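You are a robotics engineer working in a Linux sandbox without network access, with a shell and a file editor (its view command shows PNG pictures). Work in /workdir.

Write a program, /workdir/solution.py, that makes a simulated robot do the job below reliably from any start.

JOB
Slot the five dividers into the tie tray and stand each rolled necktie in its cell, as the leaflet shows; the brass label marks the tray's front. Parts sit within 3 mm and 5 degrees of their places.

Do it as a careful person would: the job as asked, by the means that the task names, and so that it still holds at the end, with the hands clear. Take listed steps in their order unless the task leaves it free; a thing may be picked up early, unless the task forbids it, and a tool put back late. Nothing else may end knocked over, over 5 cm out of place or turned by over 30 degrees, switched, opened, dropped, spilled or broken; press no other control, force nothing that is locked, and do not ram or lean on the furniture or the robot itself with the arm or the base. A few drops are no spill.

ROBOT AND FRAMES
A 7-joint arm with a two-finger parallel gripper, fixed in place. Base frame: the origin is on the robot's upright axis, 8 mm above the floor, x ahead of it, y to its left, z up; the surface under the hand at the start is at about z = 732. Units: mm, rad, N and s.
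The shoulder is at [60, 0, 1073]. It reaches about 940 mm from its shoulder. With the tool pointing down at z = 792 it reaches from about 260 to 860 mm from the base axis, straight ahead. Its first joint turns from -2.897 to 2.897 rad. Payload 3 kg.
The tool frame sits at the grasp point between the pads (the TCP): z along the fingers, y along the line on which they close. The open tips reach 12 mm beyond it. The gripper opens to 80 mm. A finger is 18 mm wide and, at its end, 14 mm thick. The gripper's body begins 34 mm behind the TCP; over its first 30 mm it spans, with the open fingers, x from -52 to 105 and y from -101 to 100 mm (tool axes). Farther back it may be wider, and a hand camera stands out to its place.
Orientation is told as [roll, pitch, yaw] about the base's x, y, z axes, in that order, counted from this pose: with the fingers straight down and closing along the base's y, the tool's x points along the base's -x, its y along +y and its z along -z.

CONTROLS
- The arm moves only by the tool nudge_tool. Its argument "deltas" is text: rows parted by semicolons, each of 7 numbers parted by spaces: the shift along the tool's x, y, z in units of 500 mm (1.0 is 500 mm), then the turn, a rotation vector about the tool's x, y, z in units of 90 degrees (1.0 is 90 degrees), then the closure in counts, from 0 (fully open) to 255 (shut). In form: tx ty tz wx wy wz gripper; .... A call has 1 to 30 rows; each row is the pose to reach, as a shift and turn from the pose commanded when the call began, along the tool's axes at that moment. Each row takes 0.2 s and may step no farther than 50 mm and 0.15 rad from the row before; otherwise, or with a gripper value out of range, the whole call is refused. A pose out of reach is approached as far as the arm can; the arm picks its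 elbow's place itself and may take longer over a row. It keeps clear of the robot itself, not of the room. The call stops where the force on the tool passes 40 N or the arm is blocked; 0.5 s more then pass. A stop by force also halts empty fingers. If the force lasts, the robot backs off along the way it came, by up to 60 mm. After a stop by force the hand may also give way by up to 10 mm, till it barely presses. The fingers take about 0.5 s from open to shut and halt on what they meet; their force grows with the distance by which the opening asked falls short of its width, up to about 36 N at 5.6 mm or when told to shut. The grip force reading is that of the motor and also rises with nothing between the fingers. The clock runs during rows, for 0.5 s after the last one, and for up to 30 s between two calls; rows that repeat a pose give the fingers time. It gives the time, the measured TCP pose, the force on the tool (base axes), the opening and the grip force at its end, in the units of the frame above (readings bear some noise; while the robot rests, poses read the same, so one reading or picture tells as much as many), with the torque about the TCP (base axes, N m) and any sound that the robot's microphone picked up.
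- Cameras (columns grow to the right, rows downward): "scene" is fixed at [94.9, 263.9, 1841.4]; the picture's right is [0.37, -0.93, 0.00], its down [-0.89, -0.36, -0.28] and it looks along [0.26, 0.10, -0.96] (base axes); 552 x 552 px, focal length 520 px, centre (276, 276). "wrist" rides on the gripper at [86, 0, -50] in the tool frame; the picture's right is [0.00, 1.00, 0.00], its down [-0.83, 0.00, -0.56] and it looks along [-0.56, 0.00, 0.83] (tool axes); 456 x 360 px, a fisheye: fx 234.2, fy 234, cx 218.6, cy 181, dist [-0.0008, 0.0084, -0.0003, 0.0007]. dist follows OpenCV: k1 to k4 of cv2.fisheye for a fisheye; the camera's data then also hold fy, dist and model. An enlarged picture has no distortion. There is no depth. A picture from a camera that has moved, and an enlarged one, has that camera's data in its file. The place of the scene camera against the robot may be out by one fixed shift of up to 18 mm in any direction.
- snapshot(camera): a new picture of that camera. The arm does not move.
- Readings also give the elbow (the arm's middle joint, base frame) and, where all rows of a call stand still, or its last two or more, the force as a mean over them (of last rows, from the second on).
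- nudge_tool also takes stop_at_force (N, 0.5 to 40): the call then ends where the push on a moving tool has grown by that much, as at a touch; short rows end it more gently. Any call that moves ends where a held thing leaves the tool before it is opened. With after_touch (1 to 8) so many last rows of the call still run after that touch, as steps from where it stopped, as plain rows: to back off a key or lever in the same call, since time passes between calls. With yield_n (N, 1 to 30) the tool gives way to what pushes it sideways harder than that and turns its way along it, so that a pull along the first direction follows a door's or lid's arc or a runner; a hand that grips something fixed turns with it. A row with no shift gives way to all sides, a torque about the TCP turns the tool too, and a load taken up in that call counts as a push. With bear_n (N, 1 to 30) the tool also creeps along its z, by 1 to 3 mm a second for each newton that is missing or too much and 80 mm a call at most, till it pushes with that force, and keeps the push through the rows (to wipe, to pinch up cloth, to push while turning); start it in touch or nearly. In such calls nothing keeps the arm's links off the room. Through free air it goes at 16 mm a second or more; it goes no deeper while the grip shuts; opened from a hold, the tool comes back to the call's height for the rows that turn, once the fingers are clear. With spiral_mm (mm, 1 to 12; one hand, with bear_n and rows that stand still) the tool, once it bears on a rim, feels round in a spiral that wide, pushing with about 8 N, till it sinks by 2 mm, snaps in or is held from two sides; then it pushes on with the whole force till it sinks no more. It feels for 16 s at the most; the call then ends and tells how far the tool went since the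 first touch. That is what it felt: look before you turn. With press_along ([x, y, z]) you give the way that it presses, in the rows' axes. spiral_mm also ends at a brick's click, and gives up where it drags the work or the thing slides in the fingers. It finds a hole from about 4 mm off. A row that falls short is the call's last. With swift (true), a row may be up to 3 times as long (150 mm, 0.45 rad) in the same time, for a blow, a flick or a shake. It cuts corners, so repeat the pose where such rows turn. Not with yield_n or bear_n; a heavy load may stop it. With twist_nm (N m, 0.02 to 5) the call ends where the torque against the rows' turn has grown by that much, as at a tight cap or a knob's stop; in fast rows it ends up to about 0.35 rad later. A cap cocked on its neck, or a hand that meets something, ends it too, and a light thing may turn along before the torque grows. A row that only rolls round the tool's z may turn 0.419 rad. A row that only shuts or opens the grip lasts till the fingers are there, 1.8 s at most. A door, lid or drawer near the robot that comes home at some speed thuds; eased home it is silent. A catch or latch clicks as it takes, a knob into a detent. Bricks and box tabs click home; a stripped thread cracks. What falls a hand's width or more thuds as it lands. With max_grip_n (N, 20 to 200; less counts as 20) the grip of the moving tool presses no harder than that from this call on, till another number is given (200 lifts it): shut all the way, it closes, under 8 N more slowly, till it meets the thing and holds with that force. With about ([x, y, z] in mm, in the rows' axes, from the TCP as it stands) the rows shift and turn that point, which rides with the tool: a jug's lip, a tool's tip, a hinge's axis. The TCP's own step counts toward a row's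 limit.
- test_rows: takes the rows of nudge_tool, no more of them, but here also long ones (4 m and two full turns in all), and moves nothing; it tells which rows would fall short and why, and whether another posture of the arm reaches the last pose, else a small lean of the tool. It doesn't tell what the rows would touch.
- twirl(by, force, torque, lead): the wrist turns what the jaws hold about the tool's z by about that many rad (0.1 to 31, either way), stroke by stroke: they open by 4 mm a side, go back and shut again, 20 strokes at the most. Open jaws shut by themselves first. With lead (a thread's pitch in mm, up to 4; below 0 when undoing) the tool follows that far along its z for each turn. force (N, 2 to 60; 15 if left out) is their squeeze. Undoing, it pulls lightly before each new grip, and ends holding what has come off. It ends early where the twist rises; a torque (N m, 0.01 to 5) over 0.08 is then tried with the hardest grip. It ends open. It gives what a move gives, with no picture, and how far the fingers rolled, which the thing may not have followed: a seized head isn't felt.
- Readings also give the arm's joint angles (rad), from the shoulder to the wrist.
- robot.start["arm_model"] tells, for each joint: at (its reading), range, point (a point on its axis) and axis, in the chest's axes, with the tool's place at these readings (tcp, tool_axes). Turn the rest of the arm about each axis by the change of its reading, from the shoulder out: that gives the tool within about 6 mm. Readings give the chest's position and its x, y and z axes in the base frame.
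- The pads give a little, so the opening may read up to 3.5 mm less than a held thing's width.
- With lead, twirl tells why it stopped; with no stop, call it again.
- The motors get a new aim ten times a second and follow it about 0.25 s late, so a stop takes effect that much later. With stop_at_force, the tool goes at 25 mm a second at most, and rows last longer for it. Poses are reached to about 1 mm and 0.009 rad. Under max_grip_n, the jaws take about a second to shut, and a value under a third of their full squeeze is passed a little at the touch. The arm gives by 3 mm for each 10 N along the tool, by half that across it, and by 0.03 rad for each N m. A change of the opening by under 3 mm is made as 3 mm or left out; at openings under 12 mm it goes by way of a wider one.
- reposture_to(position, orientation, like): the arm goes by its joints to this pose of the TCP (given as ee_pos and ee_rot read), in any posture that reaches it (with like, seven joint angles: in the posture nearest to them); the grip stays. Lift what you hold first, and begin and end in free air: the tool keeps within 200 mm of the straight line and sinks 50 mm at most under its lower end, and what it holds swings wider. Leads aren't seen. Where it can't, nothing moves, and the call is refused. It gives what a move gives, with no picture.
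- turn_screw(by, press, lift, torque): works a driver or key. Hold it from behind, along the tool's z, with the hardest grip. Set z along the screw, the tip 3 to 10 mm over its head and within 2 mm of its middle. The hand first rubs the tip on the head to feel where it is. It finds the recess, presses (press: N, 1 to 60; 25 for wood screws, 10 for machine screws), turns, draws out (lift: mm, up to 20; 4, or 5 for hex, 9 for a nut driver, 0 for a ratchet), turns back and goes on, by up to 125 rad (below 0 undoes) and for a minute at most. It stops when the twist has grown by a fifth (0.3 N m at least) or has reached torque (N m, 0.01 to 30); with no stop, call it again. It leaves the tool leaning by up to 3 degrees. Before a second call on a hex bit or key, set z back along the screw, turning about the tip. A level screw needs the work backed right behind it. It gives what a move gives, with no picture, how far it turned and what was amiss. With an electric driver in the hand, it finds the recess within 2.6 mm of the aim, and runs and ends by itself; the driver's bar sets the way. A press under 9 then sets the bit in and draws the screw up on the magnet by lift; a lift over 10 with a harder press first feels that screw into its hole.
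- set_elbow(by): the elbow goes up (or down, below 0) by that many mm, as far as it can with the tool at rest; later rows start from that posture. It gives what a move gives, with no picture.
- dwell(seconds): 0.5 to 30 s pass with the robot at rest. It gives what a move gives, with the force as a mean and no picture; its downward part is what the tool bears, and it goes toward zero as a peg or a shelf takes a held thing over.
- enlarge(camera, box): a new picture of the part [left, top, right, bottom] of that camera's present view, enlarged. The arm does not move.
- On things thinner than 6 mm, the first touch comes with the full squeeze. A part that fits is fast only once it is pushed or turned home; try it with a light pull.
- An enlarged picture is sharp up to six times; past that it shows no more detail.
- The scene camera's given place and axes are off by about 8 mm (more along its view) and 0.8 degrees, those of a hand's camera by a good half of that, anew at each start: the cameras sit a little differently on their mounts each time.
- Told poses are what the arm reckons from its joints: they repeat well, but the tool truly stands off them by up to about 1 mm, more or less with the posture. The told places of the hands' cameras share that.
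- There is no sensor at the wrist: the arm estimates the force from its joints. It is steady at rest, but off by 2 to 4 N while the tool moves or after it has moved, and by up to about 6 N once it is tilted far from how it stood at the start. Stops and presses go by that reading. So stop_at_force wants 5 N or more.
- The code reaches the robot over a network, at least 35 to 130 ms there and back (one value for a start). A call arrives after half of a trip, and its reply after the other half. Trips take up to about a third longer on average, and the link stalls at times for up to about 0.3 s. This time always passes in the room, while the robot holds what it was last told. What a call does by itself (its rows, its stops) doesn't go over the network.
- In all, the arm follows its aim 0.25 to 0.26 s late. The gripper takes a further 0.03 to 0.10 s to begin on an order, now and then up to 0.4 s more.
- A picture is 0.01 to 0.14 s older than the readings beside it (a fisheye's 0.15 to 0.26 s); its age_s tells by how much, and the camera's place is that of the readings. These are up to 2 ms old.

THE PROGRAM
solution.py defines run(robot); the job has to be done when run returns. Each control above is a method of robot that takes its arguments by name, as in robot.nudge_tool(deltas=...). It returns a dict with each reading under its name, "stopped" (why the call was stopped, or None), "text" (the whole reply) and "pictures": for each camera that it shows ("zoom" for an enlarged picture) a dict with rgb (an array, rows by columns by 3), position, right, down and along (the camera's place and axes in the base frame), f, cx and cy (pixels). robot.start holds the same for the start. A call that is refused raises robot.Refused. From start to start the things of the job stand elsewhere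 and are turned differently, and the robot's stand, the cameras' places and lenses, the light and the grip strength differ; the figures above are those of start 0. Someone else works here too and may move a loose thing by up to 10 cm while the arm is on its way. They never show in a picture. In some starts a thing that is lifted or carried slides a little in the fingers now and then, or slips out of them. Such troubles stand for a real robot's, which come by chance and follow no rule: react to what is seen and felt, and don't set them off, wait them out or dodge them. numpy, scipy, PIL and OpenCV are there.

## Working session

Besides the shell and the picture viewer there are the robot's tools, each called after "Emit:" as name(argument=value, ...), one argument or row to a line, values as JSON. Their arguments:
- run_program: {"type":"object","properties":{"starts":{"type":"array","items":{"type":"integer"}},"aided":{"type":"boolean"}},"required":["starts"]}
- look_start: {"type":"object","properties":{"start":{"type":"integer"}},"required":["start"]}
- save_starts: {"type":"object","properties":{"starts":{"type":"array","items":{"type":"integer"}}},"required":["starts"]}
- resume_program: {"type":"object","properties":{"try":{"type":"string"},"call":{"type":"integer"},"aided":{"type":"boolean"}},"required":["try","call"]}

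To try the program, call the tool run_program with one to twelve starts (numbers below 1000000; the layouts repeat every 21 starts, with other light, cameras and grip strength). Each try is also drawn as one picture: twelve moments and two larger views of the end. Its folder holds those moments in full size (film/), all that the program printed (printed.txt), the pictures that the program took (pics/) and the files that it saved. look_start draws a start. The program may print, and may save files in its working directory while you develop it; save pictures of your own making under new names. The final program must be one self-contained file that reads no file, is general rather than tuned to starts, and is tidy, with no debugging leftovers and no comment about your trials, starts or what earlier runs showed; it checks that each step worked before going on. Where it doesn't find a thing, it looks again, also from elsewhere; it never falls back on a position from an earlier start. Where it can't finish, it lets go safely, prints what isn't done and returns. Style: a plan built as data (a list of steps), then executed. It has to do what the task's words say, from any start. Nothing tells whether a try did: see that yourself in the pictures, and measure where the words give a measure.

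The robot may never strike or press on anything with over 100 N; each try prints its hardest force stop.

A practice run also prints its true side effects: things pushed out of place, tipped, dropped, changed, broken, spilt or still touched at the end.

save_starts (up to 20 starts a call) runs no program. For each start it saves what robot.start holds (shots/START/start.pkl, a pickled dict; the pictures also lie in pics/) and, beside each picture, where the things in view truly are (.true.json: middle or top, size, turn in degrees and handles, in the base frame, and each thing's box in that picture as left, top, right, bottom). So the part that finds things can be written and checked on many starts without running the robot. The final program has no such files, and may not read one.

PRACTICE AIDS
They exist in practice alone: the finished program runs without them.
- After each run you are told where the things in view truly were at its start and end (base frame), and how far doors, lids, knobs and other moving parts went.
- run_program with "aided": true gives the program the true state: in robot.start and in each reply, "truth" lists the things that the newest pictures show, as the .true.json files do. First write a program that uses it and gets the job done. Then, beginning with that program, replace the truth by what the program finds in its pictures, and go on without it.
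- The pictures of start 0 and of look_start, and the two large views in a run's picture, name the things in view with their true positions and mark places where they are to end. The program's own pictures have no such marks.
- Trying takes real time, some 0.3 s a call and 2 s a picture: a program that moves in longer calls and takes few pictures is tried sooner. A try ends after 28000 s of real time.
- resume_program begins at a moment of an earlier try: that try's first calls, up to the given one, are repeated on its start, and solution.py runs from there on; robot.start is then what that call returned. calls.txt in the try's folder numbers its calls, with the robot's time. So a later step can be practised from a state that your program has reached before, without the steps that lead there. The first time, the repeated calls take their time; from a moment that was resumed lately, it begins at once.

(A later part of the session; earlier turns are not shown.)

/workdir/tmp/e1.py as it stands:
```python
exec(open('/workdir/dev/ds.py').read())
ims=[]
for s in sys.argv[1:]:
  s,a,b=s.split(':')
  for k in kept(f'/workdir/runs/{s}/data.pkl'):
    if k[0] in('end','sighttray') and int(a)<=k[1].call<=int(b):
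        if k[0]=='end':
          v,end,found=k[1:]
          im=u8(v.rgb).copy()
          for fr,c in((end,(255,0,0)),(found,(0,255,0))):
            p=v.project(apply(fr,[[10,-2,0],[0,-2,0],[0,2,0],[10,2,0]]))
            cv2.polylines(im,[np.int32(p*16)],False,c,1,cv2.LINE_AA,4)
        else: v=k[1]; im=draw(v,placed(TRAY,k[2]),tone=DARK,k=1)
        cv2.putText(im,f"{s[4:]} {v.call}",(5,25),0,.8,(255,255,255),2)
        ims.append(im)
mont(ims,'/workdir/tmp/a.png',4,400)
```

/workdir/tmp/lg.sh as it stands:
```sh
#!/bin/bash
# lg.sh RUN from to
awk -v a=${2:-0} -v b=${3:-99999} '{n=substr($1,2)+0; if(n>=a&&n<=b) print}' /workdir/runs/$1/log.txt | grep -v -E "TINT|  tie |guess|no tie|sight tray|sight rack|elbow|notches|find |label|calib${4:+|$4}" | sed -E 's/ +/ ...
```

Emit:
run_program(
  starts=[4,9,14,19,224,203,7,8],
  aided=true,
)

```text
start 4: the program ran to its end; ended at 569 s after 469 calls; force stops 0; side effects: none; picture: runs/024_start4/film.png
truly, at the start (base frame, mm): tie tray middle [399.0, 373.0, 753.0], turned -62.0 degrees; long divider middle [180.0, 649.0, 756.0], turned -30.0 degrees; long divider middle [204.0, 690.0, 756.0], turned -30.0 degrees; short divider middle [109.0, 524.0, 756.0], turned -30.0 degrees; short divider middle [133.0, 565.0, 756.0], turned -30.0 degrees; short divider middle [156.0, 607.0, 756.0], turned -30.0 degrees; rolled necktie middle [642.0, 61.0, 764.0], turned -102.0 degrees; rolled necktie middle [688.0, 132.0, 764.0], turned 56.0 degrees; rolled necktie middle [605.0, 168.0, 764.0], turned -24.0 degrees; rolled necktie middle [508.0, 133.0, 764.0], turned 106.0 degrees; rolled necktie middle [682.0, -90.0, 764.0], turned 39.0 degrees; rolled necktie middle [668.0, 387.0, 764.0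], turned -8.0 degrees; rolled necktie middle [744.0, 245.0, 764.0], turned 90.0 degrees; rolled necktie middle [832.0, 440.0, 764.0], turned 172.0 degrees; rolled necktie middle [642.0, 262.0, 764.0], turned 139.0 degrees; rolled necktie middle [579.0, 476.0, 764.0], turned -73.0 degrees
truly, at the end (base frame, mm): tie tray middle [395.0, 362.0, 753.0], turned -63.0 degrees; long divider middle [427.0, 378.0, 756.0], turned -62.0 degrees; long divider middle [366.0, 346.0, 756.0], turned -62.0 degrees; short divider middle [428.0, 302.0, 756.0], turned -152.0 degrees; short divider middle [396.0, 362.0, 756.0], turned -153.0 degrees; short divider middle [365.0, 423.0, 756.0], turned -153.0 degrees; rolled necktie middle [410.0, 485.0, 770.0], turned -60.0 degrees; rolled necktie middle [442.0, 424.0, 770.0], turned -63.0 degrees; rolled necktie middle [473.0, 364.0, 770.0], turned -61.0 degrees; rolled necktie middle [503.0, 303.0, 770.0], turned -63.0 degrees; rolled necktie middle [349.0, 453.0, 770.0], turned -62.0 degrees; rolled necktie middle [380.0, 392.0, 770.0], turned -62.0 degrees; rolled necktie middle [412.0, 332.0, 770.0], turned -62.0 degrees; rolled necktie middle [832.0, 440.0, 764.0], turned 172.0 degrees; rolled necktie middle [642.0, 262.0, 764.0], turned 139.0 degrees; rolled necktie middle [579.0, 476.0, 764.0], turned -73.0 degrees
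stand the pink tie in its cell: the hand cannot get at the pink tie
stand the pink tie in its cell: the hand cannot get at the pink tie
stand the pink tie in its cell: the hand cannot get at the pink tie
stand the pink tie in its cell: the hand cannot get at the pink tie
stand the pink tie in its cell: the hand cannot get at the pink tie
stand the pink tie in its cell: the hand cannot get at the pink tie
Not done: stand the pink tie in its cell; stand the white tie in its cell; stand the grey tie in its cell; stand the brown tie in its cell; check the filled tray; take the hand away

start 9: the program ran to its end; ended at 728 s after 525 calls; force stops 0; side effects: none; picture: runs/024_start9/film.png
truly, at the start (base frame, mm): tie tray middle [489.0, 375.0, 764.0], turned -51.0 degrees; long divider middle [292.0, 637.0, 767.0], turned -60.0 degrees; long divider middle [334.0, 661.0, 767.0], turned -60.0 degrees; short divider middle [168.0, 564.0, 767.0], turned -60.0 degrees; short divider middle [209.0, 588.0, 767.0], turned -60.0 degrees; short divider middle [251.0, 613.0, 767.0], turned -60.0 degrees; rolled necktie middle [860.0, 115.0, 775.0], turned -94.0 degrees; rolled necktie middle [758.0, 189.0, 775.0], turned -129.0 degrees; rolled necktie middle [878.0, 368.0, 775.0], turned -24.0 degrees; rolled necktie middle [575.0, 36.0, 775.0], turned 66.0 degrees; rolled necktie middle [796.0, 298.0, 775.0], turned 26.0 degrees; rolled necktie middle [817.0, 6.0, 775.0], turned -79.0 degrees; rolled necktie middle [258.0, 381.0, 775.0], turned 79.0 degrees; rolled necktie middle [656.0, 433.0, 775.0], turned 33.0 degrees; rolled necktie middle [383.0, 263.0, 775.0], turned 132.0 degrees; rolled necktie middle [654.0, 223.0, 775.0], turned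 -30.0 degrees
truly, at the end (base frame, mm): tie tray middle [489.0, 372.0, 764.0], turned -50.0 degrees; long divider middle [516.0, 394.0, 767.0], turned -50.0 degrees; long divider middle [464.0, 350.0, 767.0], turned -50.0 degrees; short divider middle [533.0, 320.0, 767.0], turned -140.0 degrees; short divider middle [489.0, 372.0, 767.0], turned -140.0 degrees; short divider middle [446.0, 425.0, 767.0], turned -140.0 degrees; rolled necktie middle [476.0, 494.0, 781.0], turned -49.0 degrees; rolled necktie middle [520.0, 443.0, 781.0], turned -48.0 degrees; rolled necktie middle [565.0, 391.0, 781.0], turned -48.0 degrees; rolled necktie middle [608.0, 337.0, 781.0], turned -51.0 degrees; rolled necktie middle [425.0, 450.0, 781.0], turned -49.0 degrees; rolled necktie middle [468.0, 398.0, 781.0], turned -49.0 degrees; rolled necktie middle [511.0, 346.0, 781.0], turned -49.0 degrees; rolled necktie middle [557.0, 294.0, 781.0], turned -49.0 degrees; rolled necktie middle [372.0, 406.0, 781.0], turned -52.0 degrees; rolled necktie middle [417.0, 354.0, 781.0], turned -49.0 degrees
Done.

start 14: the program ran to its end; ended at 789 s after 596 calls; force stops 0; side effects: none; picture: runs/024_start14/film.png
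truly, at the start (base frame, mm): tie tray middle [518.0, 280.0, 749.0], turned -50.0 degrees; long divider middle [321.0, 584.0, 752.0], turned -40.0 degrees; long divider middle [352.0, 621.0, 752.0], turned -40.0 degrees; short divider middle [229.0, 473.0, 752.0], turned -40.0 degrees; short divider middle [260.0, 510.0, 752.0], turned -40.0 degrees; short divider middle [290.0, 547.0, 752.0], turned -40.0 degrees; rolled necktie middle [784.0, 152.0, 760.0], turned -176.0 degrees; rolled necktie middle [768.0, -70.0, 760.0], turned -91.0 degrees; rolled necktie middle [634.0, 113.0, 760.0], turned -156.0 degrees; rolled necktie middle [450.0, 111.0, 760.0], turned 146.0 degrees; rolled necktie middle [633.0, -11.0, 760.0], turned 139.0 degrees; rolled necktie middle [880.0, 26.0, 760.0], turned 31.0 degrees; rolled necktie middle [579.0, 53.0, 760.0], turned 162.0 degrees; rolled necktie middle [943.0, 158.0, 760.0], turned 51.0 degrees; rolled necktie middle [660.0, -97.0, 760.0], turned -127.0 degrees; rolled necktie middle [680.0, 368.0, 760.0], turned -53.0 degrees
truly, at the end (base frame, mm): tie tray middle [512.0, 283.0, 749.0], turned -50.0 degrees; long divider middle [539.0, 306.0, 752.0], turned -50.0 degrees; long divider middle [487.0, 262.0, 752.0], turned -50.0 degrees; short divider middle [557.0, 232.0, 752.0], turned -140.0 degrees; short divider middle [513.0, 284.0, 752.0], turned -140.0 degrees; short divider middle [470.0, 336.0, 752.0], turned -140.0 degrees; rolled necktie middle [500.0, 406.0, 766.0], turned -50.0 degrees; rolled necktie middle [544.0, 354.0, 766.0], turned -48.0 degrees; rolled necktie middle [587.0, 302.0, 766.0], turned -49.0 degrees; rolled necktie middle [630.0, 249.0, 766.0], turned -51.0 degrees; rolled necktie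 middle [447.0, 363.0, 766.0], turned -51.0 degrees; rolled necktie middle [491.0, 311.0, 766.0], turned -51.0 degrees; rolled necktie middle [535.0, 258.0, 766.0], turned -49.0 degrees; rolled necktie middle [579.0, 206.0, 766.0], turned -50.0 degrees; rolled necktie middle [397.0, 319.0, 766.0], turned -48.0 degrees; rolled necktie middle [440.0, 267.0, 766.0], turned -49.0 degrees
slot in the middle short divider: the middle short divider has slid in the fingers
Done.

start 19: the program ran to its end; ended at 628 s after 511 calls; force stops 0; side effects: none; picture: runs/024_start19/film.png
truly, at the start (base frame, mm): tie tray middle [420.0, 404.0, 762.0], turned -44.0 degrees; long divider middle [226.0, 688.0, 765.0], turned -35.0 degrees; long divider middle [254.0, 727.0, 765.0], turned -35.0 degrees; short divider middle [144.0, 570.0, 765.0], turned -35.0 degrees; short divider middle [171.0, 609.0, 765.0], turned -35.0 degrees; short divider middle [199.0, 649.0, 765.0], turned -35.0 degrees; rolled necktie middle [667.0, 377.0, 773.0], turned 40.0 degrees; rolled necktie middle [608.0, 36.0, 773.0], turned 6.0 degrees; rolled necktie middle [776.0, 337.0, 773.0], turned 166.0 degrees; rolled necktie middle [452.0, 103.0, 773.0], turned 44.0 degrees; rolled necktie middle [693.0, -99.0, 773.0], turned -23.0 degrees; rolled necktie middle [834.0, 175.0, 773.0], turned -136.0 degrees; rolled necktie middle [661.0, 166.0, 773.0], turned -44.0 degrees; rolled necktie middle [575.0, 183.0, 773.0], turned 46.0 degrees; rolled necktie middle [489.0, 201.0, 773.0], turned -37.0 degrees; rolled necktie middle [742.0, 225.0, 773.0], turned 140.0 degrees
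truly, at the end (base frame, mm): tie tray middle [417.0, 396.0, 762.0], turned -45.0 degrees; long divider middle [442.0, 421.0, 765.0], turned -45.0 degrees; long divider middle [394.0, 373.0, 765.0], turned -45.0 degrees; short divider middle [466.0, 349.0, 765.0], turned -135.0 degrees; short divider middle [418.0, 397.0, 765.0], turned -135.0 degrees; short divider middle [370.0, 445.0, 765.0], turned -135.0 degrees; rolled necktie middle [394.0, 517.0, 779.0], turned -44.0 degrees; rolled necktie middle [443.0, 468.0, 779.0], turned -45.0 degrees; rolled necktie middle [490.0, 422.0, 779.0], turned -45.0 degrees; rolled necktie middle [538.0, 373.0, 779.0], turned -45.0 degrees; rolled necktie middle [347.0, 469.0, 779.0], turned -44.0 degrees; rolled necktie middle [394.0, 422.0, 779.0], turned -43.0 degrees; rolled necktie middle [442.0, 373.0, 779.0], turned -44.0 degrees; rolled necktie middle [491.0, 325.0, 779.0], turned -44.0 degrees; rolled necktie middle [299.0, 422.0, 779.0], turned -43.0 degrees; rolled necktie middle [346.0, 372.0, 779.0], turned -45.0 degrees
Done.

start 224: the program ran to its end; ended at 689 s after 645 calls; force stops 0; side effects: none; picture: runs/024_start224/film.png
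truly, at the start (base frame, mm): tie tray middle [521.0, 351.0, 758.0], turned -50.0 degrees; long divider middle [324.0, 654.0, 761.0], turned -40.0 degrees; long divider middle [354.0, 691.0, 761.0], turned -40.0 degrees; short divider middle [231.0, 544.0, 761.0], turned -40.0 degrees; short divider middle [262.0, 581.0, 761.0], turned -40.0 degrees; short divider middle [293.0, 618.0, 761.0], turned -40.0 degrees; rolled necktie middle [786.0, 223.0, 769.0], turned -176.0 degrees; rolled necktie middle [771.0, 1.0, 769.0], turned -91.0 degrees; rolled necktie middle [636.0, 184.0, 769.0], turned -156.0 degrees; rolled necktie middle [453.0, 182.0, 769.0], turned 146.0 degrees; rolled necktie middle [636.0, 59.0, 769.0], turned 139.0 degrees; rolled necktie middle [883.0, 97.0, 769.0], turned 31.0 degrees; rolled necktie middle [581.0, 124.0, 769.0], turned 162.0 degrees; rolled necktie middle [945.0, 229.0, 769.0], turned 51.0 degrees; rolled necktie middle [663.0, -26.0, 769.0], turned -127.0 degrees; rolled necktie middle [683.0, 439.0, 769.0], turned -53.0 degrees
truly, at the end (base frame, mm): tie tray middle [517.0, 349.0, 758.0], turned -49.0 degrees; long divider middle [543.0, 372.0, 761.0], turned -49.0 degrees; long divider middle [492.0, 328.0, 761.0], turned -49.0 degrees; short divider middle [562.0, 298.0, 761.0], turned -139.0 degrees; short divider middle [518.0, 350.0, 761.0], turned -139.0 degrees; short divider middle [473.0, 402.0, 761.0], turned -139.0 degrees; rolled necktie middle [786.0, 223.0, 769.0], turned -176.0 degrees; rolled necktie middle [771.0, 1.0, 769.0], turned -91.0 degrees; rolled necktie middle [636.0, 184.0, 769.0], turned -156.0 degrees; rolled necktie middle [453.0, 182.0, 769.0], turned 146.0 degrees; rolled necktie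 middle [636.0, 59.0, 769.0], turned 139.0 degrees; rolled necktie middle [883.0, 97.0, 769.0], turned 31.0 degrees; rolled necktie middle [581.0, 124.0, 769.0], turned 162.0 degrees; rolled necktie middle [945.0, 229.0, 769.0], turned 51.0 degrees; rolled necktie middle [663.0, -26.0, 769.0], turned -127.0 degrees; rolled necktie middle [683.0, 439.0, 769.0], turned -53.0 degrees
stand the red tie in its cell: a tie has been moved
stand the red tie in its cell: a tie has been moved
stand the red tie in its cell: a tie has been moved
stand the red tie in its cell: a tie has been moved
stand the red tie in its cell: a tie has been moved
stand the red tie in its cell: a tie has been moved
Not done: stand the red tie in its cell; stand the orange tie in its cell; stand the yellow tie in its cell; stand the green tie in its cell; stand the teal tie in its cell; stand the blue tie in its cell; stand the purple tie in its cell; stand the pink tie in its cell; stand the white tie in its cell; stand the grey tie in its cell; stand the brown tie in its cell; check the filled tray; take the hand away

start 203: the program ran to its end; ended at 2583 s after 1882 calls; force stops 4, the hardest at 48 N; side effects: none; picture: runs/024_start203/film.png
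truly, at the start (base frame, mm): tie tray middle [518.0, 280.0, 750.0], turned -50.0 degrees; long divider middle [321.0, 584.0, 753.0], turned -40.0 degrees; long divider middle [352.0, 621.0, 753.0], turned -40.0 degrees; short divider middle [229.0, 473.0, 753.0], turned -40.0 degrees; short divider middle [259.0, 510.0, 753.0], turned -40.0 degrees; short divider middle [290.0, 547.0, 753.0], turned -40.0 degrees; rolled necktie middle [784.0, 152.0, 761.0], turned -176.0 degrees; rolled necktie middle [768.0, -70.0, 761.0], turned -91.0 degrees; rolled necktie middle [634.0, 113.0, 761.0], turned -156.0 degrees; rolled necktie middle [450.0, 111.0, 761.0], turned 146.0 degrees; rolled necktie middle [633.0, -11.0, 761.0], turned 139.0 degrees; rolled necktie middle [880.0, 26.0, 761.0], turned 31.0 degrees; rolled necktie middle [579.0, 53.0, 761.0], turned 162.0 degrees; rolled necktie middle [943.0, 159.0, 761.0], turned 51.0 degrees; rolled necktie middle [660.0, -97.0, 761.0], turned -127.0 degrees; rolled necktie middle [680.0, 368.0, 761.0], turned -53.0 degrees
truly, at the end (base frame, mm): tie tray middle [515.0, 282.0, 750.0], turned -50.0 degrees; long divider middle [542.0, 304.0, 753.0], turned -50.0 degrees; long divider middle [490.0, 261.0, 753.0], turned -50.0 degrees; short divider middle [560.0, 231.0, 753.0], turned -140.0 degrees; short divider middle [516.0, 282.0, 753.0], turned -140.0 degrees; short divider middle [472.0, 334.0, 753.0], turned -140.0 degrees; rolled necktie middle [503.0, 405.0, 767.0], turned -48.0 degrees; rolled necktie middle [546.0, 353.0, 767.0], turned -48.0 degrees; rolled necktie middle [590.0, 302.0, 767.0], turned -48.0 degrees; rolled necktie middle [633.0, 249.0, 767.0], turned -49.0 degrees; rolled necktie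 middle [460.0, 359.0, 767.0], turned -51.0 degrees; rolled necktie middle [494.0, 309.0, 767.0], turned -51.0 degrees; rolled necktie middle [543.0, 261.0, 767.0], turned -26.0 degrees; rolled necktie middle [943.0, 159.0, 761.0], turned 51.0 degrees; rolled necktie middle [400.0, 318.0, 767.0], turned -46.0 degrees; rolled necktie middle [442.0, 265.0, 767.0], turned -49.0 degrees
stand the green tie in its cell: the hand was stopped (stopped in row 3: the force on the tool changed by as
stand the teal tie in its cell: the hand was stopped (stopped in row 4: the force on the tool changed by as
stand the teal tie in its cell: the hand was stopped (stopped in row 5: the force on the tool passed its li
stand the purple tie in its cell: the hand was stopped (stopped in row 5: the force on the tool changed by as
stand the purple tie in its cell: the hand was stopped (stopped in row 5: the force on the tool passed its li
stand the purple tie in its cell: the hand was stopped (stopped in row 5: the force on the tool changed by as
stand the purple tie in its cell: the hand was stopped (stopped in row 5: the force on the tool passed its li
stand the purple tie in its cell: the hand was stopped (stopped in row 5: the force on the tool changed by as
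stand the pink tie in its cell: the tray is not where it was
stand the grey tie in its cell: the grey tie is not between the fingers
stand the grey tie in its cell: the grey tie is not between the fingers
stand the grey tie in its cell: the hand was stopped (stopped in row 5: the force on the tool passed its li
check the filled tray: the pink tie does not stand in its cell
check the filled tray: the hand cannot get at the teal tie
check the filled tray: the hand cannot get at the teal tie
check the filled tray: the hand cannot get at the teal tie
check the filled tray: the hand cannot get at the teal tie
check the filled tray: the hand cannot get at the teal tie
Not done: check the filled tray; take the hand away

start 7: the program ran to its end; ended at 993 s after 791 calls; force stops 0; side effects: none; picture: runs/024_start7/film.png
truly, at the start (base frame, mm): tie tray middle [315.0, 520.0, 758.0], turned -135.0 degrees; long divider middle [179.0, 786.0, 761.0], turned -69.0 degrees; long divider middle [224.0, 803.0, 761.0], turned -69.0 degrees; short divider middle [44.0, 735.0, 761.0], turned -69.0 degrees; short divider middle [89.0, 752.0, 761.0], turned -69.0 degrees; short divider middle [134.0, 769.0, 761.0], turned -69.0 degrees; rolled necktie middle [781.0, 368.0, 769.0], turned 106.0 degrees; rolled necktie middle [541.0, 56.0, 769.0], turned 127.0 degrees; rolled necktie middle [455.0, 403.0, 769.0], turned 143.0 degrees; rolled necktie middle [300.0, 227.0, 769.0], turned 64.0 degrees; rolled necktie middle [555.0, 269.0, 769.0], turned -88.0 degrees; rolled necktie middle [595.0, 392.0, 769.0], turned 123.0 degrees; rolled necktie middle [393.0, 340.0, 769.0], turned -179.0 degrees; rolled necktie middle [669.0, 85.0, 769.0], turned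 -156.0 degrees; rolled necktie middle [439.0, 256.0, 769.0], turned 99.0 degrees; rolled necktie middle [543.0, 470.0, 769.0], turned 12.0 degrees
truly, at the end (base frame, mm): tie tray middle [312.0, 512.0, 758.0], turned -135.0 degrees; long divider middle [337.0, 487.0, 761.0], turned -135.0 degrees; long divider middle [289.0, 536.0, 761.0], turned -135.0 degrees; short divider middle [264.0, 464.0, 761.0], turned -45.0 degrees; short divider middle [312.0, 511.0, 761.0], turned -45.0 degrees; short divider middle [361.0, 559.0, 761.0], turned -45.0 degrees; rolled necktie middle [432.0, 535.0, 775.0], turned -138.0 degrees; rolled necktie middle [385.0, 487.0, 775.0], turned -135.0 degrees; rolled necktie middle [336.0, 439.0, 775.0], turned -136.0 degrees; rolled necktie middle [287.0, 391.0, 775.0], turned -137.0 degrees; rolled necktie middle [386.0, 583.0, 775.0], turned -133.0 degrees; rolled necktie middle [338.0, 536.0, 775.0], turned -137.0 degrees; rolled necktie middle [289.0, 488.0, 775.0], turned -136.0 degrees; rolled necktie middle [241.0, 440.0, 775.0], turned -136.0 degrees; rolled necktie middle [338.0, 632.0, 775.0], turned -137.0 degrees; rolled necktie middle [295.0, 588.0, 775.0], turned -137.0 degrees
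stand the red tie in its cell: the red tie has slipped out of the fingers
stand the red tie in its cell: the red tie is not between the fingers
stand the white tie in its cell: the white tie has slipped out of the fingers
stand the brown tie in its cell: the hand was stopped (stopped in row 4: the force on the tool changed by as
Done.

start 8: the program ran to its end; ended at 746 s after 618 calls; force stops 0; side effects: none; picture: runs/024_start8/film.png
truly, at the start (base frame, mm): tie tray middle [602.0, 299.0, 753.0], turned -90.0 degrees; long divider middle [598.0, 642.0, 756.0], turned -82.0 degrees; long divider middle [645.0, 649.0, 756.0], turned -82.0 degrees; short divider middle [455.0, 623.0, 756.0], turned -82.0 degrees; short divider middle [503.0, 629.0, 756.0], turned -82.0 degrees; short divider middle [550.0, 636.0, 756.0], turned -82.0 degrees; rolled necktie middle [783.0, -134.0, 764.0], turned 87.0 degrees; rolled necktie middle [514.0, -39.0, 764.0], turned 131.0 degrees; rolled necktie middle [422.0, -70.0, 764.0], turned -132.0 degrees; rolled necktie middle [471.0, 112.0, 764.0], turned -172.0 degrees; rolled necktie middle [705.0, 0.0, 764.0], turned 169.0 degrees; rolled necktie middle [572.0, -191.0, 764.0], turned 111.0 degrees; rolled necktie middle [813.0, -20.0, 764.0], turned 51.0 degrees; rolled necktie middle [719.0, 85.0, 764.0], turned -56.0 degrees; rolled necktie middle [428.0, 194.0, 764.0], turned 59.0 degrees; rolled necktie middle [605.0, 82.0, 764.0], turned -106.0 degrees
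truly, at the end (base frame, mm): tie tray middle [598.0, 296.0, 753.0], turned -91.0 degrees; long divider middle [633.0, 295.0, 756.0], turned -91.0 degrees; long divider middle [565.0, 297.0, 756.0], turned -91.0 degrees; short divider middle [598.0, 228.0, 756.0], turned 179.0 degrees; short divider middle [599.0, 296.0, 756.0], turned 179.0 degrees; short divider middle [600.0, 364.0, 756.0], turned 179.0 degrees; rolled necktie middle [669.0, 397.0, 770.0], turned -92.0 degrees; rolled necktie middle [668.0, 331.0, 770.0], turned -91.0 degrees; rolled necktie middle [667.0, 261.0, 770.0], turned -88.0 degrees; rolled necktie middle [665.0, 193.0, 770.0], turned -90.0 degrees; rolled necktie middle [601.0, 398.0, 770.0], turned -89.0 degrees; rolled necktie middle [599.0, 331.0, 770.0], turned -92.0 degrees; rolled necktie middle [599.0, 262.0, 770.0], turned -90.0 degrees; rolled necktie middle [598.0, 194.0, 770.0], turned -90.0 degrees; rolled necktie middle [534.0, 399.0, 770.0], turned -89.0 degrees; rolled necktie middle [532.0, 332.0, 770.0], turned -89.0 degrees
look over the table: the looks at the tray do not agree
stand the pink tie in its cell: the tray is not where it was
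Done.
```

```bash
cd /workdir && tmp/lg.sh 024_start203 300 760 "slid\?|style" | cut -c1-150 | head -90; grep TINT runs/024_start203/log.txt | head -11 | cut -c1-150
```

```text
[303] !! nudge_tool [620.6, 244.1, 816.3] [-0.7, -0.4, 1.4] stopped in row 3: the force on the tool changed by as much as was aske 
[303] TROUBLE the hand was stopped (stopped in row 3: the force on the tool changed by as much as was asked; the commanded pose now lies on the row's 
[355] SEAT [-0.7 -3.1 0. 0. -0. -0. ] True
[365] held green tie 49.7 ERR[-0.6 0.6 -1. ] -0.8 tilt 0
[377] SEAT [-0.1 -0.7 0. 0. -0. 0. ] False
[377] == stand the teal tie in its cell
[388] held teal tie 50.0 ERR[ 0.2 0.5 -1. ] 0.9 tilt 0
[397] !! nudge_tool [460.3, 360.7, 812.8] [-0.6, -1.1, 2.1] stopped in row 4: the force on the tool changed by as much as was aske 
[397] TROUBLE the hand was stopped (stopped in row 4: the force on the tool changed by as much as was asked; the commanded pose now lies on the row's 
[481] stray grey tie 5 0.37 [677.5 473.3 837.7 -53.7 54.7 0. ] -
[496] stray grey tie 5 0.28 [648.5 449.4 757.5 -64.2 -54.7 0. ] -
[501] !! nudge_tool [513.3, 409.2, 844.2] [-0.9, -2.2, 6.0] stopped in row 5: the force on the tool passed its limit at 44 N (the 
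[501] TROUBLE the hand was stopped (stopped in row 5: the force on the tool passed its limit at 44 N (the readings are from after the stop); the comma
[522] stray grey tie 5 0.37 [713. 615.7 776.7 -42. -1.5 0. ] -
[535] stray grey tie 4 0.3 [744.6 564.4 772. -43.3 69.8 0. ] -
[574] SEAT [-0. -0.8 0. 0. -0. -2.1] False
[574] == stand the blue tie in its cell
[583] held blue tie 49.4 ERR[-0.1 0.8 -1. ] -1.1 tilt 0
[586] park 0.2 [ -0.09 702.86 777.9 -0.13 -0.15 2.45] 16.09
[589] !! nudge_tool [760.1, -63.2, 778.2] [-0.1, 0.3, 0.9] stopped in row 19: the force on the tool changed by as much as was ask 
[602] held blue tie 49.7 ERR[-0.1 0.9 -1. ] 1.0 tilt 0
[614] SEAT [-0.3 -0.2 0. -0. -0. -1.7] False
[614] == stand the purple tie in its cell
[623] held purple tie 49.6 ERR[-0.3 1.2 -1. ] -0.3 tilt 0
[630] !! nudge_tool [542.3, 262.3, 811.5] [-0.4, -0.4, 0.9] stopped in row 5: the force on the tool changed by as much as was aske 
[630] TROUBLE the hand was stopped (stopped in row 5: the force on the tool changed by as much as was asked; the commanded pose now lies on the row's 
[648] stray grey tie 4 0.47 [684.2 394.8 846.5 -22.8 1.5 0. ] -
[664] stray grey tie 5 0.29 [709.4 386.7 763.4 -59.2 -41.2 0. ] -
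[704] !! nudge_tool [597.2, 309.3, 843.7] [-0.2, -0.4, 2.5] stopped in row 5: the force on the tool passed its limit at 46 N (the 
[704] TROUBLE the hand was stopped (stopped in row 5: the force on the tool passed its limit at 46 N (the readings are from after the stop); the comma
[726] stray grey tie 5 0.35 [645.7 368.3 775. -32.3 -30.4 0. ] ERR[-19.9 -14.9 -7.4] 62.3 tilt 0
[741] stray grey tie 5 0.32 [712.4 395.4 758.2 -51.5 69.7 0. ] ERR[ 8.3 9.6 -4.6] 4.0 tilt 0
[53] TINT white tie [0.17 0.2  0.24] [0.2  0.25 0.31] ERR[ 0.4  1.6 -1. ] -2.0 tilt 0
[53] TINT purple tie [-0.62 -0.96 -0.27] [-0.59 -0.92 -0.21] ERR[ 0.   1.7 -1. ] -0.0 tilt 0
[53] TINT yellow tie [ 0.17  0.07 -0.75] [ 0.19  0.11 -0.69] ERR[-0.3  1.4 -1. ] -0.4 tilt 0
[53] TINT teal tie [-1.09 -0.34 -0.19] [-1.06 -0.3  -0.13] ERR[ 0.4  1.1 -1. ] 0.7 tilt 0
[53] TINT green tie [-0.95 -0.33 -0.71] [-0.93 -0.29 -0.64] ERR[ 0.2  1.4 -1. ] 0.6 tilt 0
[53] TINT brown tie [-0.46 -0.73 -0.95] [-0.43 -0.68 -0.88] -
[53] TINT orange tie [ 0.15 -0.34 -0.96] [ 0.18 -0.3  -0.9 ] ERR[-0.   2.2 -1. ] -0.7 tilt 0
[53] TINT pink tie [-0.04 -0.43 -0.22] [-0.02 -0.39 -0.15] ERR[-1.3  1.2 -1. ] 2.6 tilt 0
[53] TINT blue tie [-1.05 -0.84 -0.18] [-1.02 -0.8  -0.11] ERR[-0.5  1.7 -1. ] 1.1 tilt 0
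[53] TINT grey tie [-0.25 -0.2  -0.09] [-0.22 -0.16 -0.03] ERR[-0.6  1.2 -1. ] -1.0 tilt 0
[53] TINT red tie [-0.24 -1.09 -1.03] [-0.21 -1.05 -0.97] ERR[-0.8  1.9 -1. ] -0.6 tilt 0
```

```bash
cd /workdir && awk '{n=substr($1,2)+0; if(n>=228&&n<=275) print}' runs/024_start224/log.txt | cut -c1-150 | head -30; grep TINT runs/024_start224/log.txt | head -11 | cut -c1-150
```

```text
[229] end 0.67 [-0.3  0.5  0.   0.  -0.   0. ] ERR[-0.   1.  -0.5] 0.1 tilt 0
[235] held middle short divider 4.0 ERR[-0.1 -0.1 -0.5] 0.2 tilt 0
[239] sight tray 0.61 0.8 [-0.  -0.5 -0.   0.   0.   0. ] ERR[-0.6  0.6 -0.5] -0.1 tilt 0
[240]   slid? 0.5 0.81
[241]   slid? 0.0 0.97
[247]   slid? 2.0 0.71
[248]   slid? 1.0 0.77
[251] sight tray 0.61 0.85 [-2.2 -1.8  0.   0.   0.   0.1] ERR[-0.4  0.1 -0.5] 0.0 tilt 0
[254] sight tray 0.53 0.85 [-0.4  0.1 -0.  -0.   0.   0. ] ERR[-0.6  0.5 -0.5] 0.0 tilt 0
[255] check end 0.68 [ 0.2 -0.5]
[256] check end 0.67 [-0.3  0. ]
[256] == put the rack back
[256] == slot in the right short divider
[259] sight rack 0.69 0.63 [-0.5  1.2  0.   0.  -0.   0. ] -
[261] end 0.65 [-0.5  1.   0.   0.   0.  -0. ] ERR[ 0.4  0.8 -0.5] 0.1 tilt 0
[267] held right short divider 4.0 ERR[-0.5 -0.1 -0.5] 0.1 tilt 0
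[271] sight tray 0.59 0.79 [ 0.  -0.9  0.   0.  -0.   0.1] ERR[-1.3 -0.1 -0.5] 0.1 tilt 0
[272]   slid? 0.5 0.73
[273]   slid? 0.0 0.97
[125] TINT white tie [0.2  0.21 0.24] [0.15 0.21 0.19] ERR[-0.8  1.6 -0.5] -2.0 tilt 0
[125] TINT purple tie [-0.57 -0.91 -0.21] [-0.61 -0.91 -0.26] ERR[-0.8  1.2 -0.5] 0.4 tilt 0
[125] TINT yellow tie [ 0.32  0.17 -0.55] [ 0.27  0.17 -0.6 ] ERR[-1.4  1.  -0.5] -0.4 tilt 0
[125] TINT teal tie [-1.03 -0.28 -0.21] [-1.07 -0.28 -0.26] ERR[-1.2  2.  -0.5] 1.2 tilt 0
[125] TINT green tie [-0.9  -0.31 -0.75] [-0.94 -0.31 -0.8 ] ERR[-1.6  0.4 -0.5] 1.0 tilt 0
[125] TINT brown tie [-0.37 -0.67 -0.83] [-0.42 -0.67 -0.88] -
[125] TINT orange tie [ 0.23 -0.32 -0.76] [ 0.18 -0.32 -0.81] ERR[-0.4  1.1 -0.5] -0.7 tilt 0
[125] TINT red tie [-0.15 -1.06 -0.82] [-0.19 -1.06 -0.87] ERR[-1.   1.  -0.5] -0.1 tilt 0
[125] TINT blue tie [-1.01 -0.75 -0.16] [-1.05 -0.75 -0.21] ERR[-1.   1.2 -0.5] 1.1 tilt 0
[125] TINT grey tie [-0.11 -0.08  0.02] [-0.16 -0.08 -0.03] ERR[-2.5  0.1 -0.5] -1.0 tilt 0
[358] TINT yellow tie [ 0.24  0.1  -0.63] [ 0.24  0.1  -0.63] ERR[-1.5  1.1 -0.5] -0.0 tilt 0
```

```bash
cd /workdir && awk '{n=substr($1,2)+0; if(n>=18&&n<=125) print}' runs/024_start224/log.txt | grep -v TINT | sed -E 's/ +/ /g' | cut -c1-110 | head -40; echo; awk '{n=substr($1,2)+0; if(n>=288&&n<=300) print}' runs/024_start224/log.txt | cut -c1-130; echo;  awk '{n=substr($1,2)+0; if(n>=283&&n<=355) print}' runs/024_start203/log.txt | grep -v -E "TINT|  tie|no tie" | cut -c1-150
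```

```text
[24] calibrate 1.02 [ 3.8 -2.2 3.1 -0.1 -0.1 -0.4] ERR[ 1. 1.9 -0.5] -179.9 tilt 0
[27] find leaflet 0.72 [ 50. -10. 0. 0. 0. 4.3]
[30] find rack 0.52 0.74 [292. 619.3 738.5 -0. 0. -39.3]
[34] tie 0.78 0.38 1.0 True ERR[-0.8 1.6 -0.5] -2.0 tilt 0
[35] tie 0.83 0.43 1.0 True ERR[-0.8 1.2 -0.5] 0.4 tilt 0
[36] tie 0.83 0.43 1.0 True ERR[-1.4 1. -0.5] -0.4 tilt 0
[37] tie 0.77 0.43 1.0 True ERR[-1.2 2. -0.5] 1.2 tilt 0
[38] no tie at [542.01 -7.38 798.51] 0.22 0.23
[39] no tie at [446.01 96.12 798.51] 0.15 0.15
[40] no tie at [ 432.51 -176.88 798.51] 0.18 0.18
[42] tie 0.81 0.44 1.0 True ERR[-1.6 0.4 -0.5] 1.0 tilt 0
[43] no tie at [446.82 96.31 798.51] 0.15 0.15
[44] no tie at [379.32 168.31 798.51] 0.18 0.18
[48] tie 0.8 0.4 1.0 True -
[49] tie 0.83 0.45 1.0 True ERR[-0.4 1.1 -0.5] -0.7 tilt 0
[50] tie 0.81 0.44 1.0 True ERR[-1. 1. -0.5] -0.1 tilt 0
[51] tie 0.8 0.45 0.99 True ERR[-1. 1.2 -0.5] 1.1 tilt 0
[53] tie 0.79 0.41 1.0 True ERR[-2.5 0.1 -0.5] -1.0 tilt 0
[54] no tie at [874.94 345.63 798.51] 0.21 0.2
[55] no tie at [717.44 518.13 798.51] 0.2 0.21
[59] no tie at [ 614.15 -324.06 798.51] 0.17 0.17
[64] no tie at [ 573.82 -176.78 798.51] 0.17 0.17
[65] no tie at [ 333.82 -275.78 798.51] 0.15 0.16
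[67] no tie at [ 573.95 -177.51 798.51] 0.16 0.17
[71] no tie at [463.84 79.24 798.51] 0.22 0.22
[72] no tie at [367.84 182.74 798.51] 0.17 0.16
[73] no tie at [298.84 256.24 798.51] 0.15 0.16
[75] no tie at [187.91 370.25 798.51] 0.16 0.17
[76] no tie at [271.91 623.75 798.51] 0.19 0.18
[77] no tie at [249.41 646.25 798.51] 0.19 0.19
[78] no tie at [159.41 259.25 798.51] 0.16 0.15
[79] no tie at [298.91 256.25 798.51] 0.16 0.16
[80] no tie at [192.41 526.25 798.51] 0.23 0.2
[85] no tie at [467.71 586.54 798.51] 0.13 0.14
[86] no tie at [443.71 619.54 798.51] 0.18 0.16
[87] no tie at [721.21 514.54 798.51] 0.21 0.21
[88] no tie at [439.21 555.04 798.51] 0.15 0.15
[92] no tie at [325.82 538.03 798.51] 0.18 0.17
[93] no tie at [298.82 503.53 798.51] 0.16 0.19
[94] no tie at [273.32 523.03 798.51] 0.22 0.22

[288] check end 0.68 [0.2 0. ]
[288] == stand the red tie in its cell
[288] style (0, 0, 12) 2
[288] style (0, 0, 12) 2
[291]   tie 0.78 0.44 1.0 True ERR[-0.1  1.1 -0.5] -1.4 tilt 0
[293]   tie 0.62 0.36 0.84 True ERR[-2.6  2.3 -0.5] 5.1 tilt 0
[293] TROUBLE a tie has been moved
[298] sight tray 0.44 0.85 [-0.2  0.3 -0.   0.   0.   0. ] ERR[-0.8  1.1 -0.5] 0.0 tilt 0
[299] sight tray 0.51 0.84 [ 0.1 -0.2 -0.  -0.   0.  -0. ] ERR[-0.9  0.9 -0.5] -0.0 tilt 0

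[284] sight tray 0.47 0.87 [ 0.1  0.  -0.   0.  -0.   0. ] ERR[-0.3  1.1 -1. ] 0.2 tilt 0
[285] SEAT [-0.8  0.   0.   0.  -0.   0.9] False
[285] == stand the green tie in its cell
[285] style (0, 0, 12) 2
[285] style (0, 0, 12) 2
[289] style (0, 0, 12) 2
[296] held green tie 50.0 ERR[ 0.1  0.8 -1. ] 0.0 tilt 0
[300] sight tray 0.25 0.55 [ -3.7 -14.    0.    0.    0.    0.1] ERR[-13.4  -5.1  -1. ] 0.3 tilt 0
[301]   slid? 0.83
[303] !! nudge_tool [620.6, 244.1, 816.3] [-0.7, -0.4, 1.4] stopped in row 3: the force on the tool changed by as much as was aske 
[303] TROUBLE the hand was stopped (stopped in row 3: the force on the tool changed by as much as was asked; the commanded pose now lies on the row's 
[308] sight tray 0.3 0.73 [ 3.8 13.9 -0.   0.   0.   0. ] ERR[-0.3  1.  -1. ] 0.4 tilt 0
[309] sight tray 0.35 0.84 [ 0.1  7.2  0.   0.   0.  -0. ] ERR[ 5.3  5.6 -1. ] 0.3 tilt 0
[347] sight tray 0.21 0.53 [-4.1 -6.2 -0.  -0.  -0.  -0.1] ERR[-2.1  4.7 -1. ] 0.2 tilt 0
[348]   slid? 0.83
[354] sight tray 0.27 0.46 [ 2.   1.2 -0.   0.  -0.   1.3] ERR[ 0.2  4.  -1. ] 1.6 tilt 0
[355] SEAT [-0.7 -3.1  0.   0.  -0.  -0. ] True
[355] style (0, 0, 12) 2
[355] style (0, 0, 12) 2
```

```bash
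cd /workdir && python3 tmp/e1.py 024_start203:284:354 024_start8:470:500; grep -n "TROUBLE" -B3 runs/024_start8/log.txt | cut -c1-150
```

```text
2-[3] find tray 0.91 [607.4 291.5 735.7   0.   -0.  -89.9]
3-[6] find leaflet 0.79 [ 57.    2.6   0.    0.    0.  -43. ]
4-[24] calibrate 3.5 [ 5.7  0.7  2.3 -0.   0.5  0.3] ERR[-0.1  1.  -0.1] 0.0 tilt 0
5:[24] TROUBLE the looks at the tray do not agree
--
211-[470] sight tray 0.47 0.8 [ 0.5 -0.2 -0.   0.  -0.  -0. ] ERR[-0.   0.6 -0.3] 0.1 tilt 0
212-[471]   slid? 0.79
213-[477] sight tray 0.46 0.39 [ 4.6  8.8  0.  -0.  -0.  -3.7] ERR[ 8.7 -4.1 -0.3] -3.5 tilt 0
214:[477] TROUBLE the tray is not where it was
```

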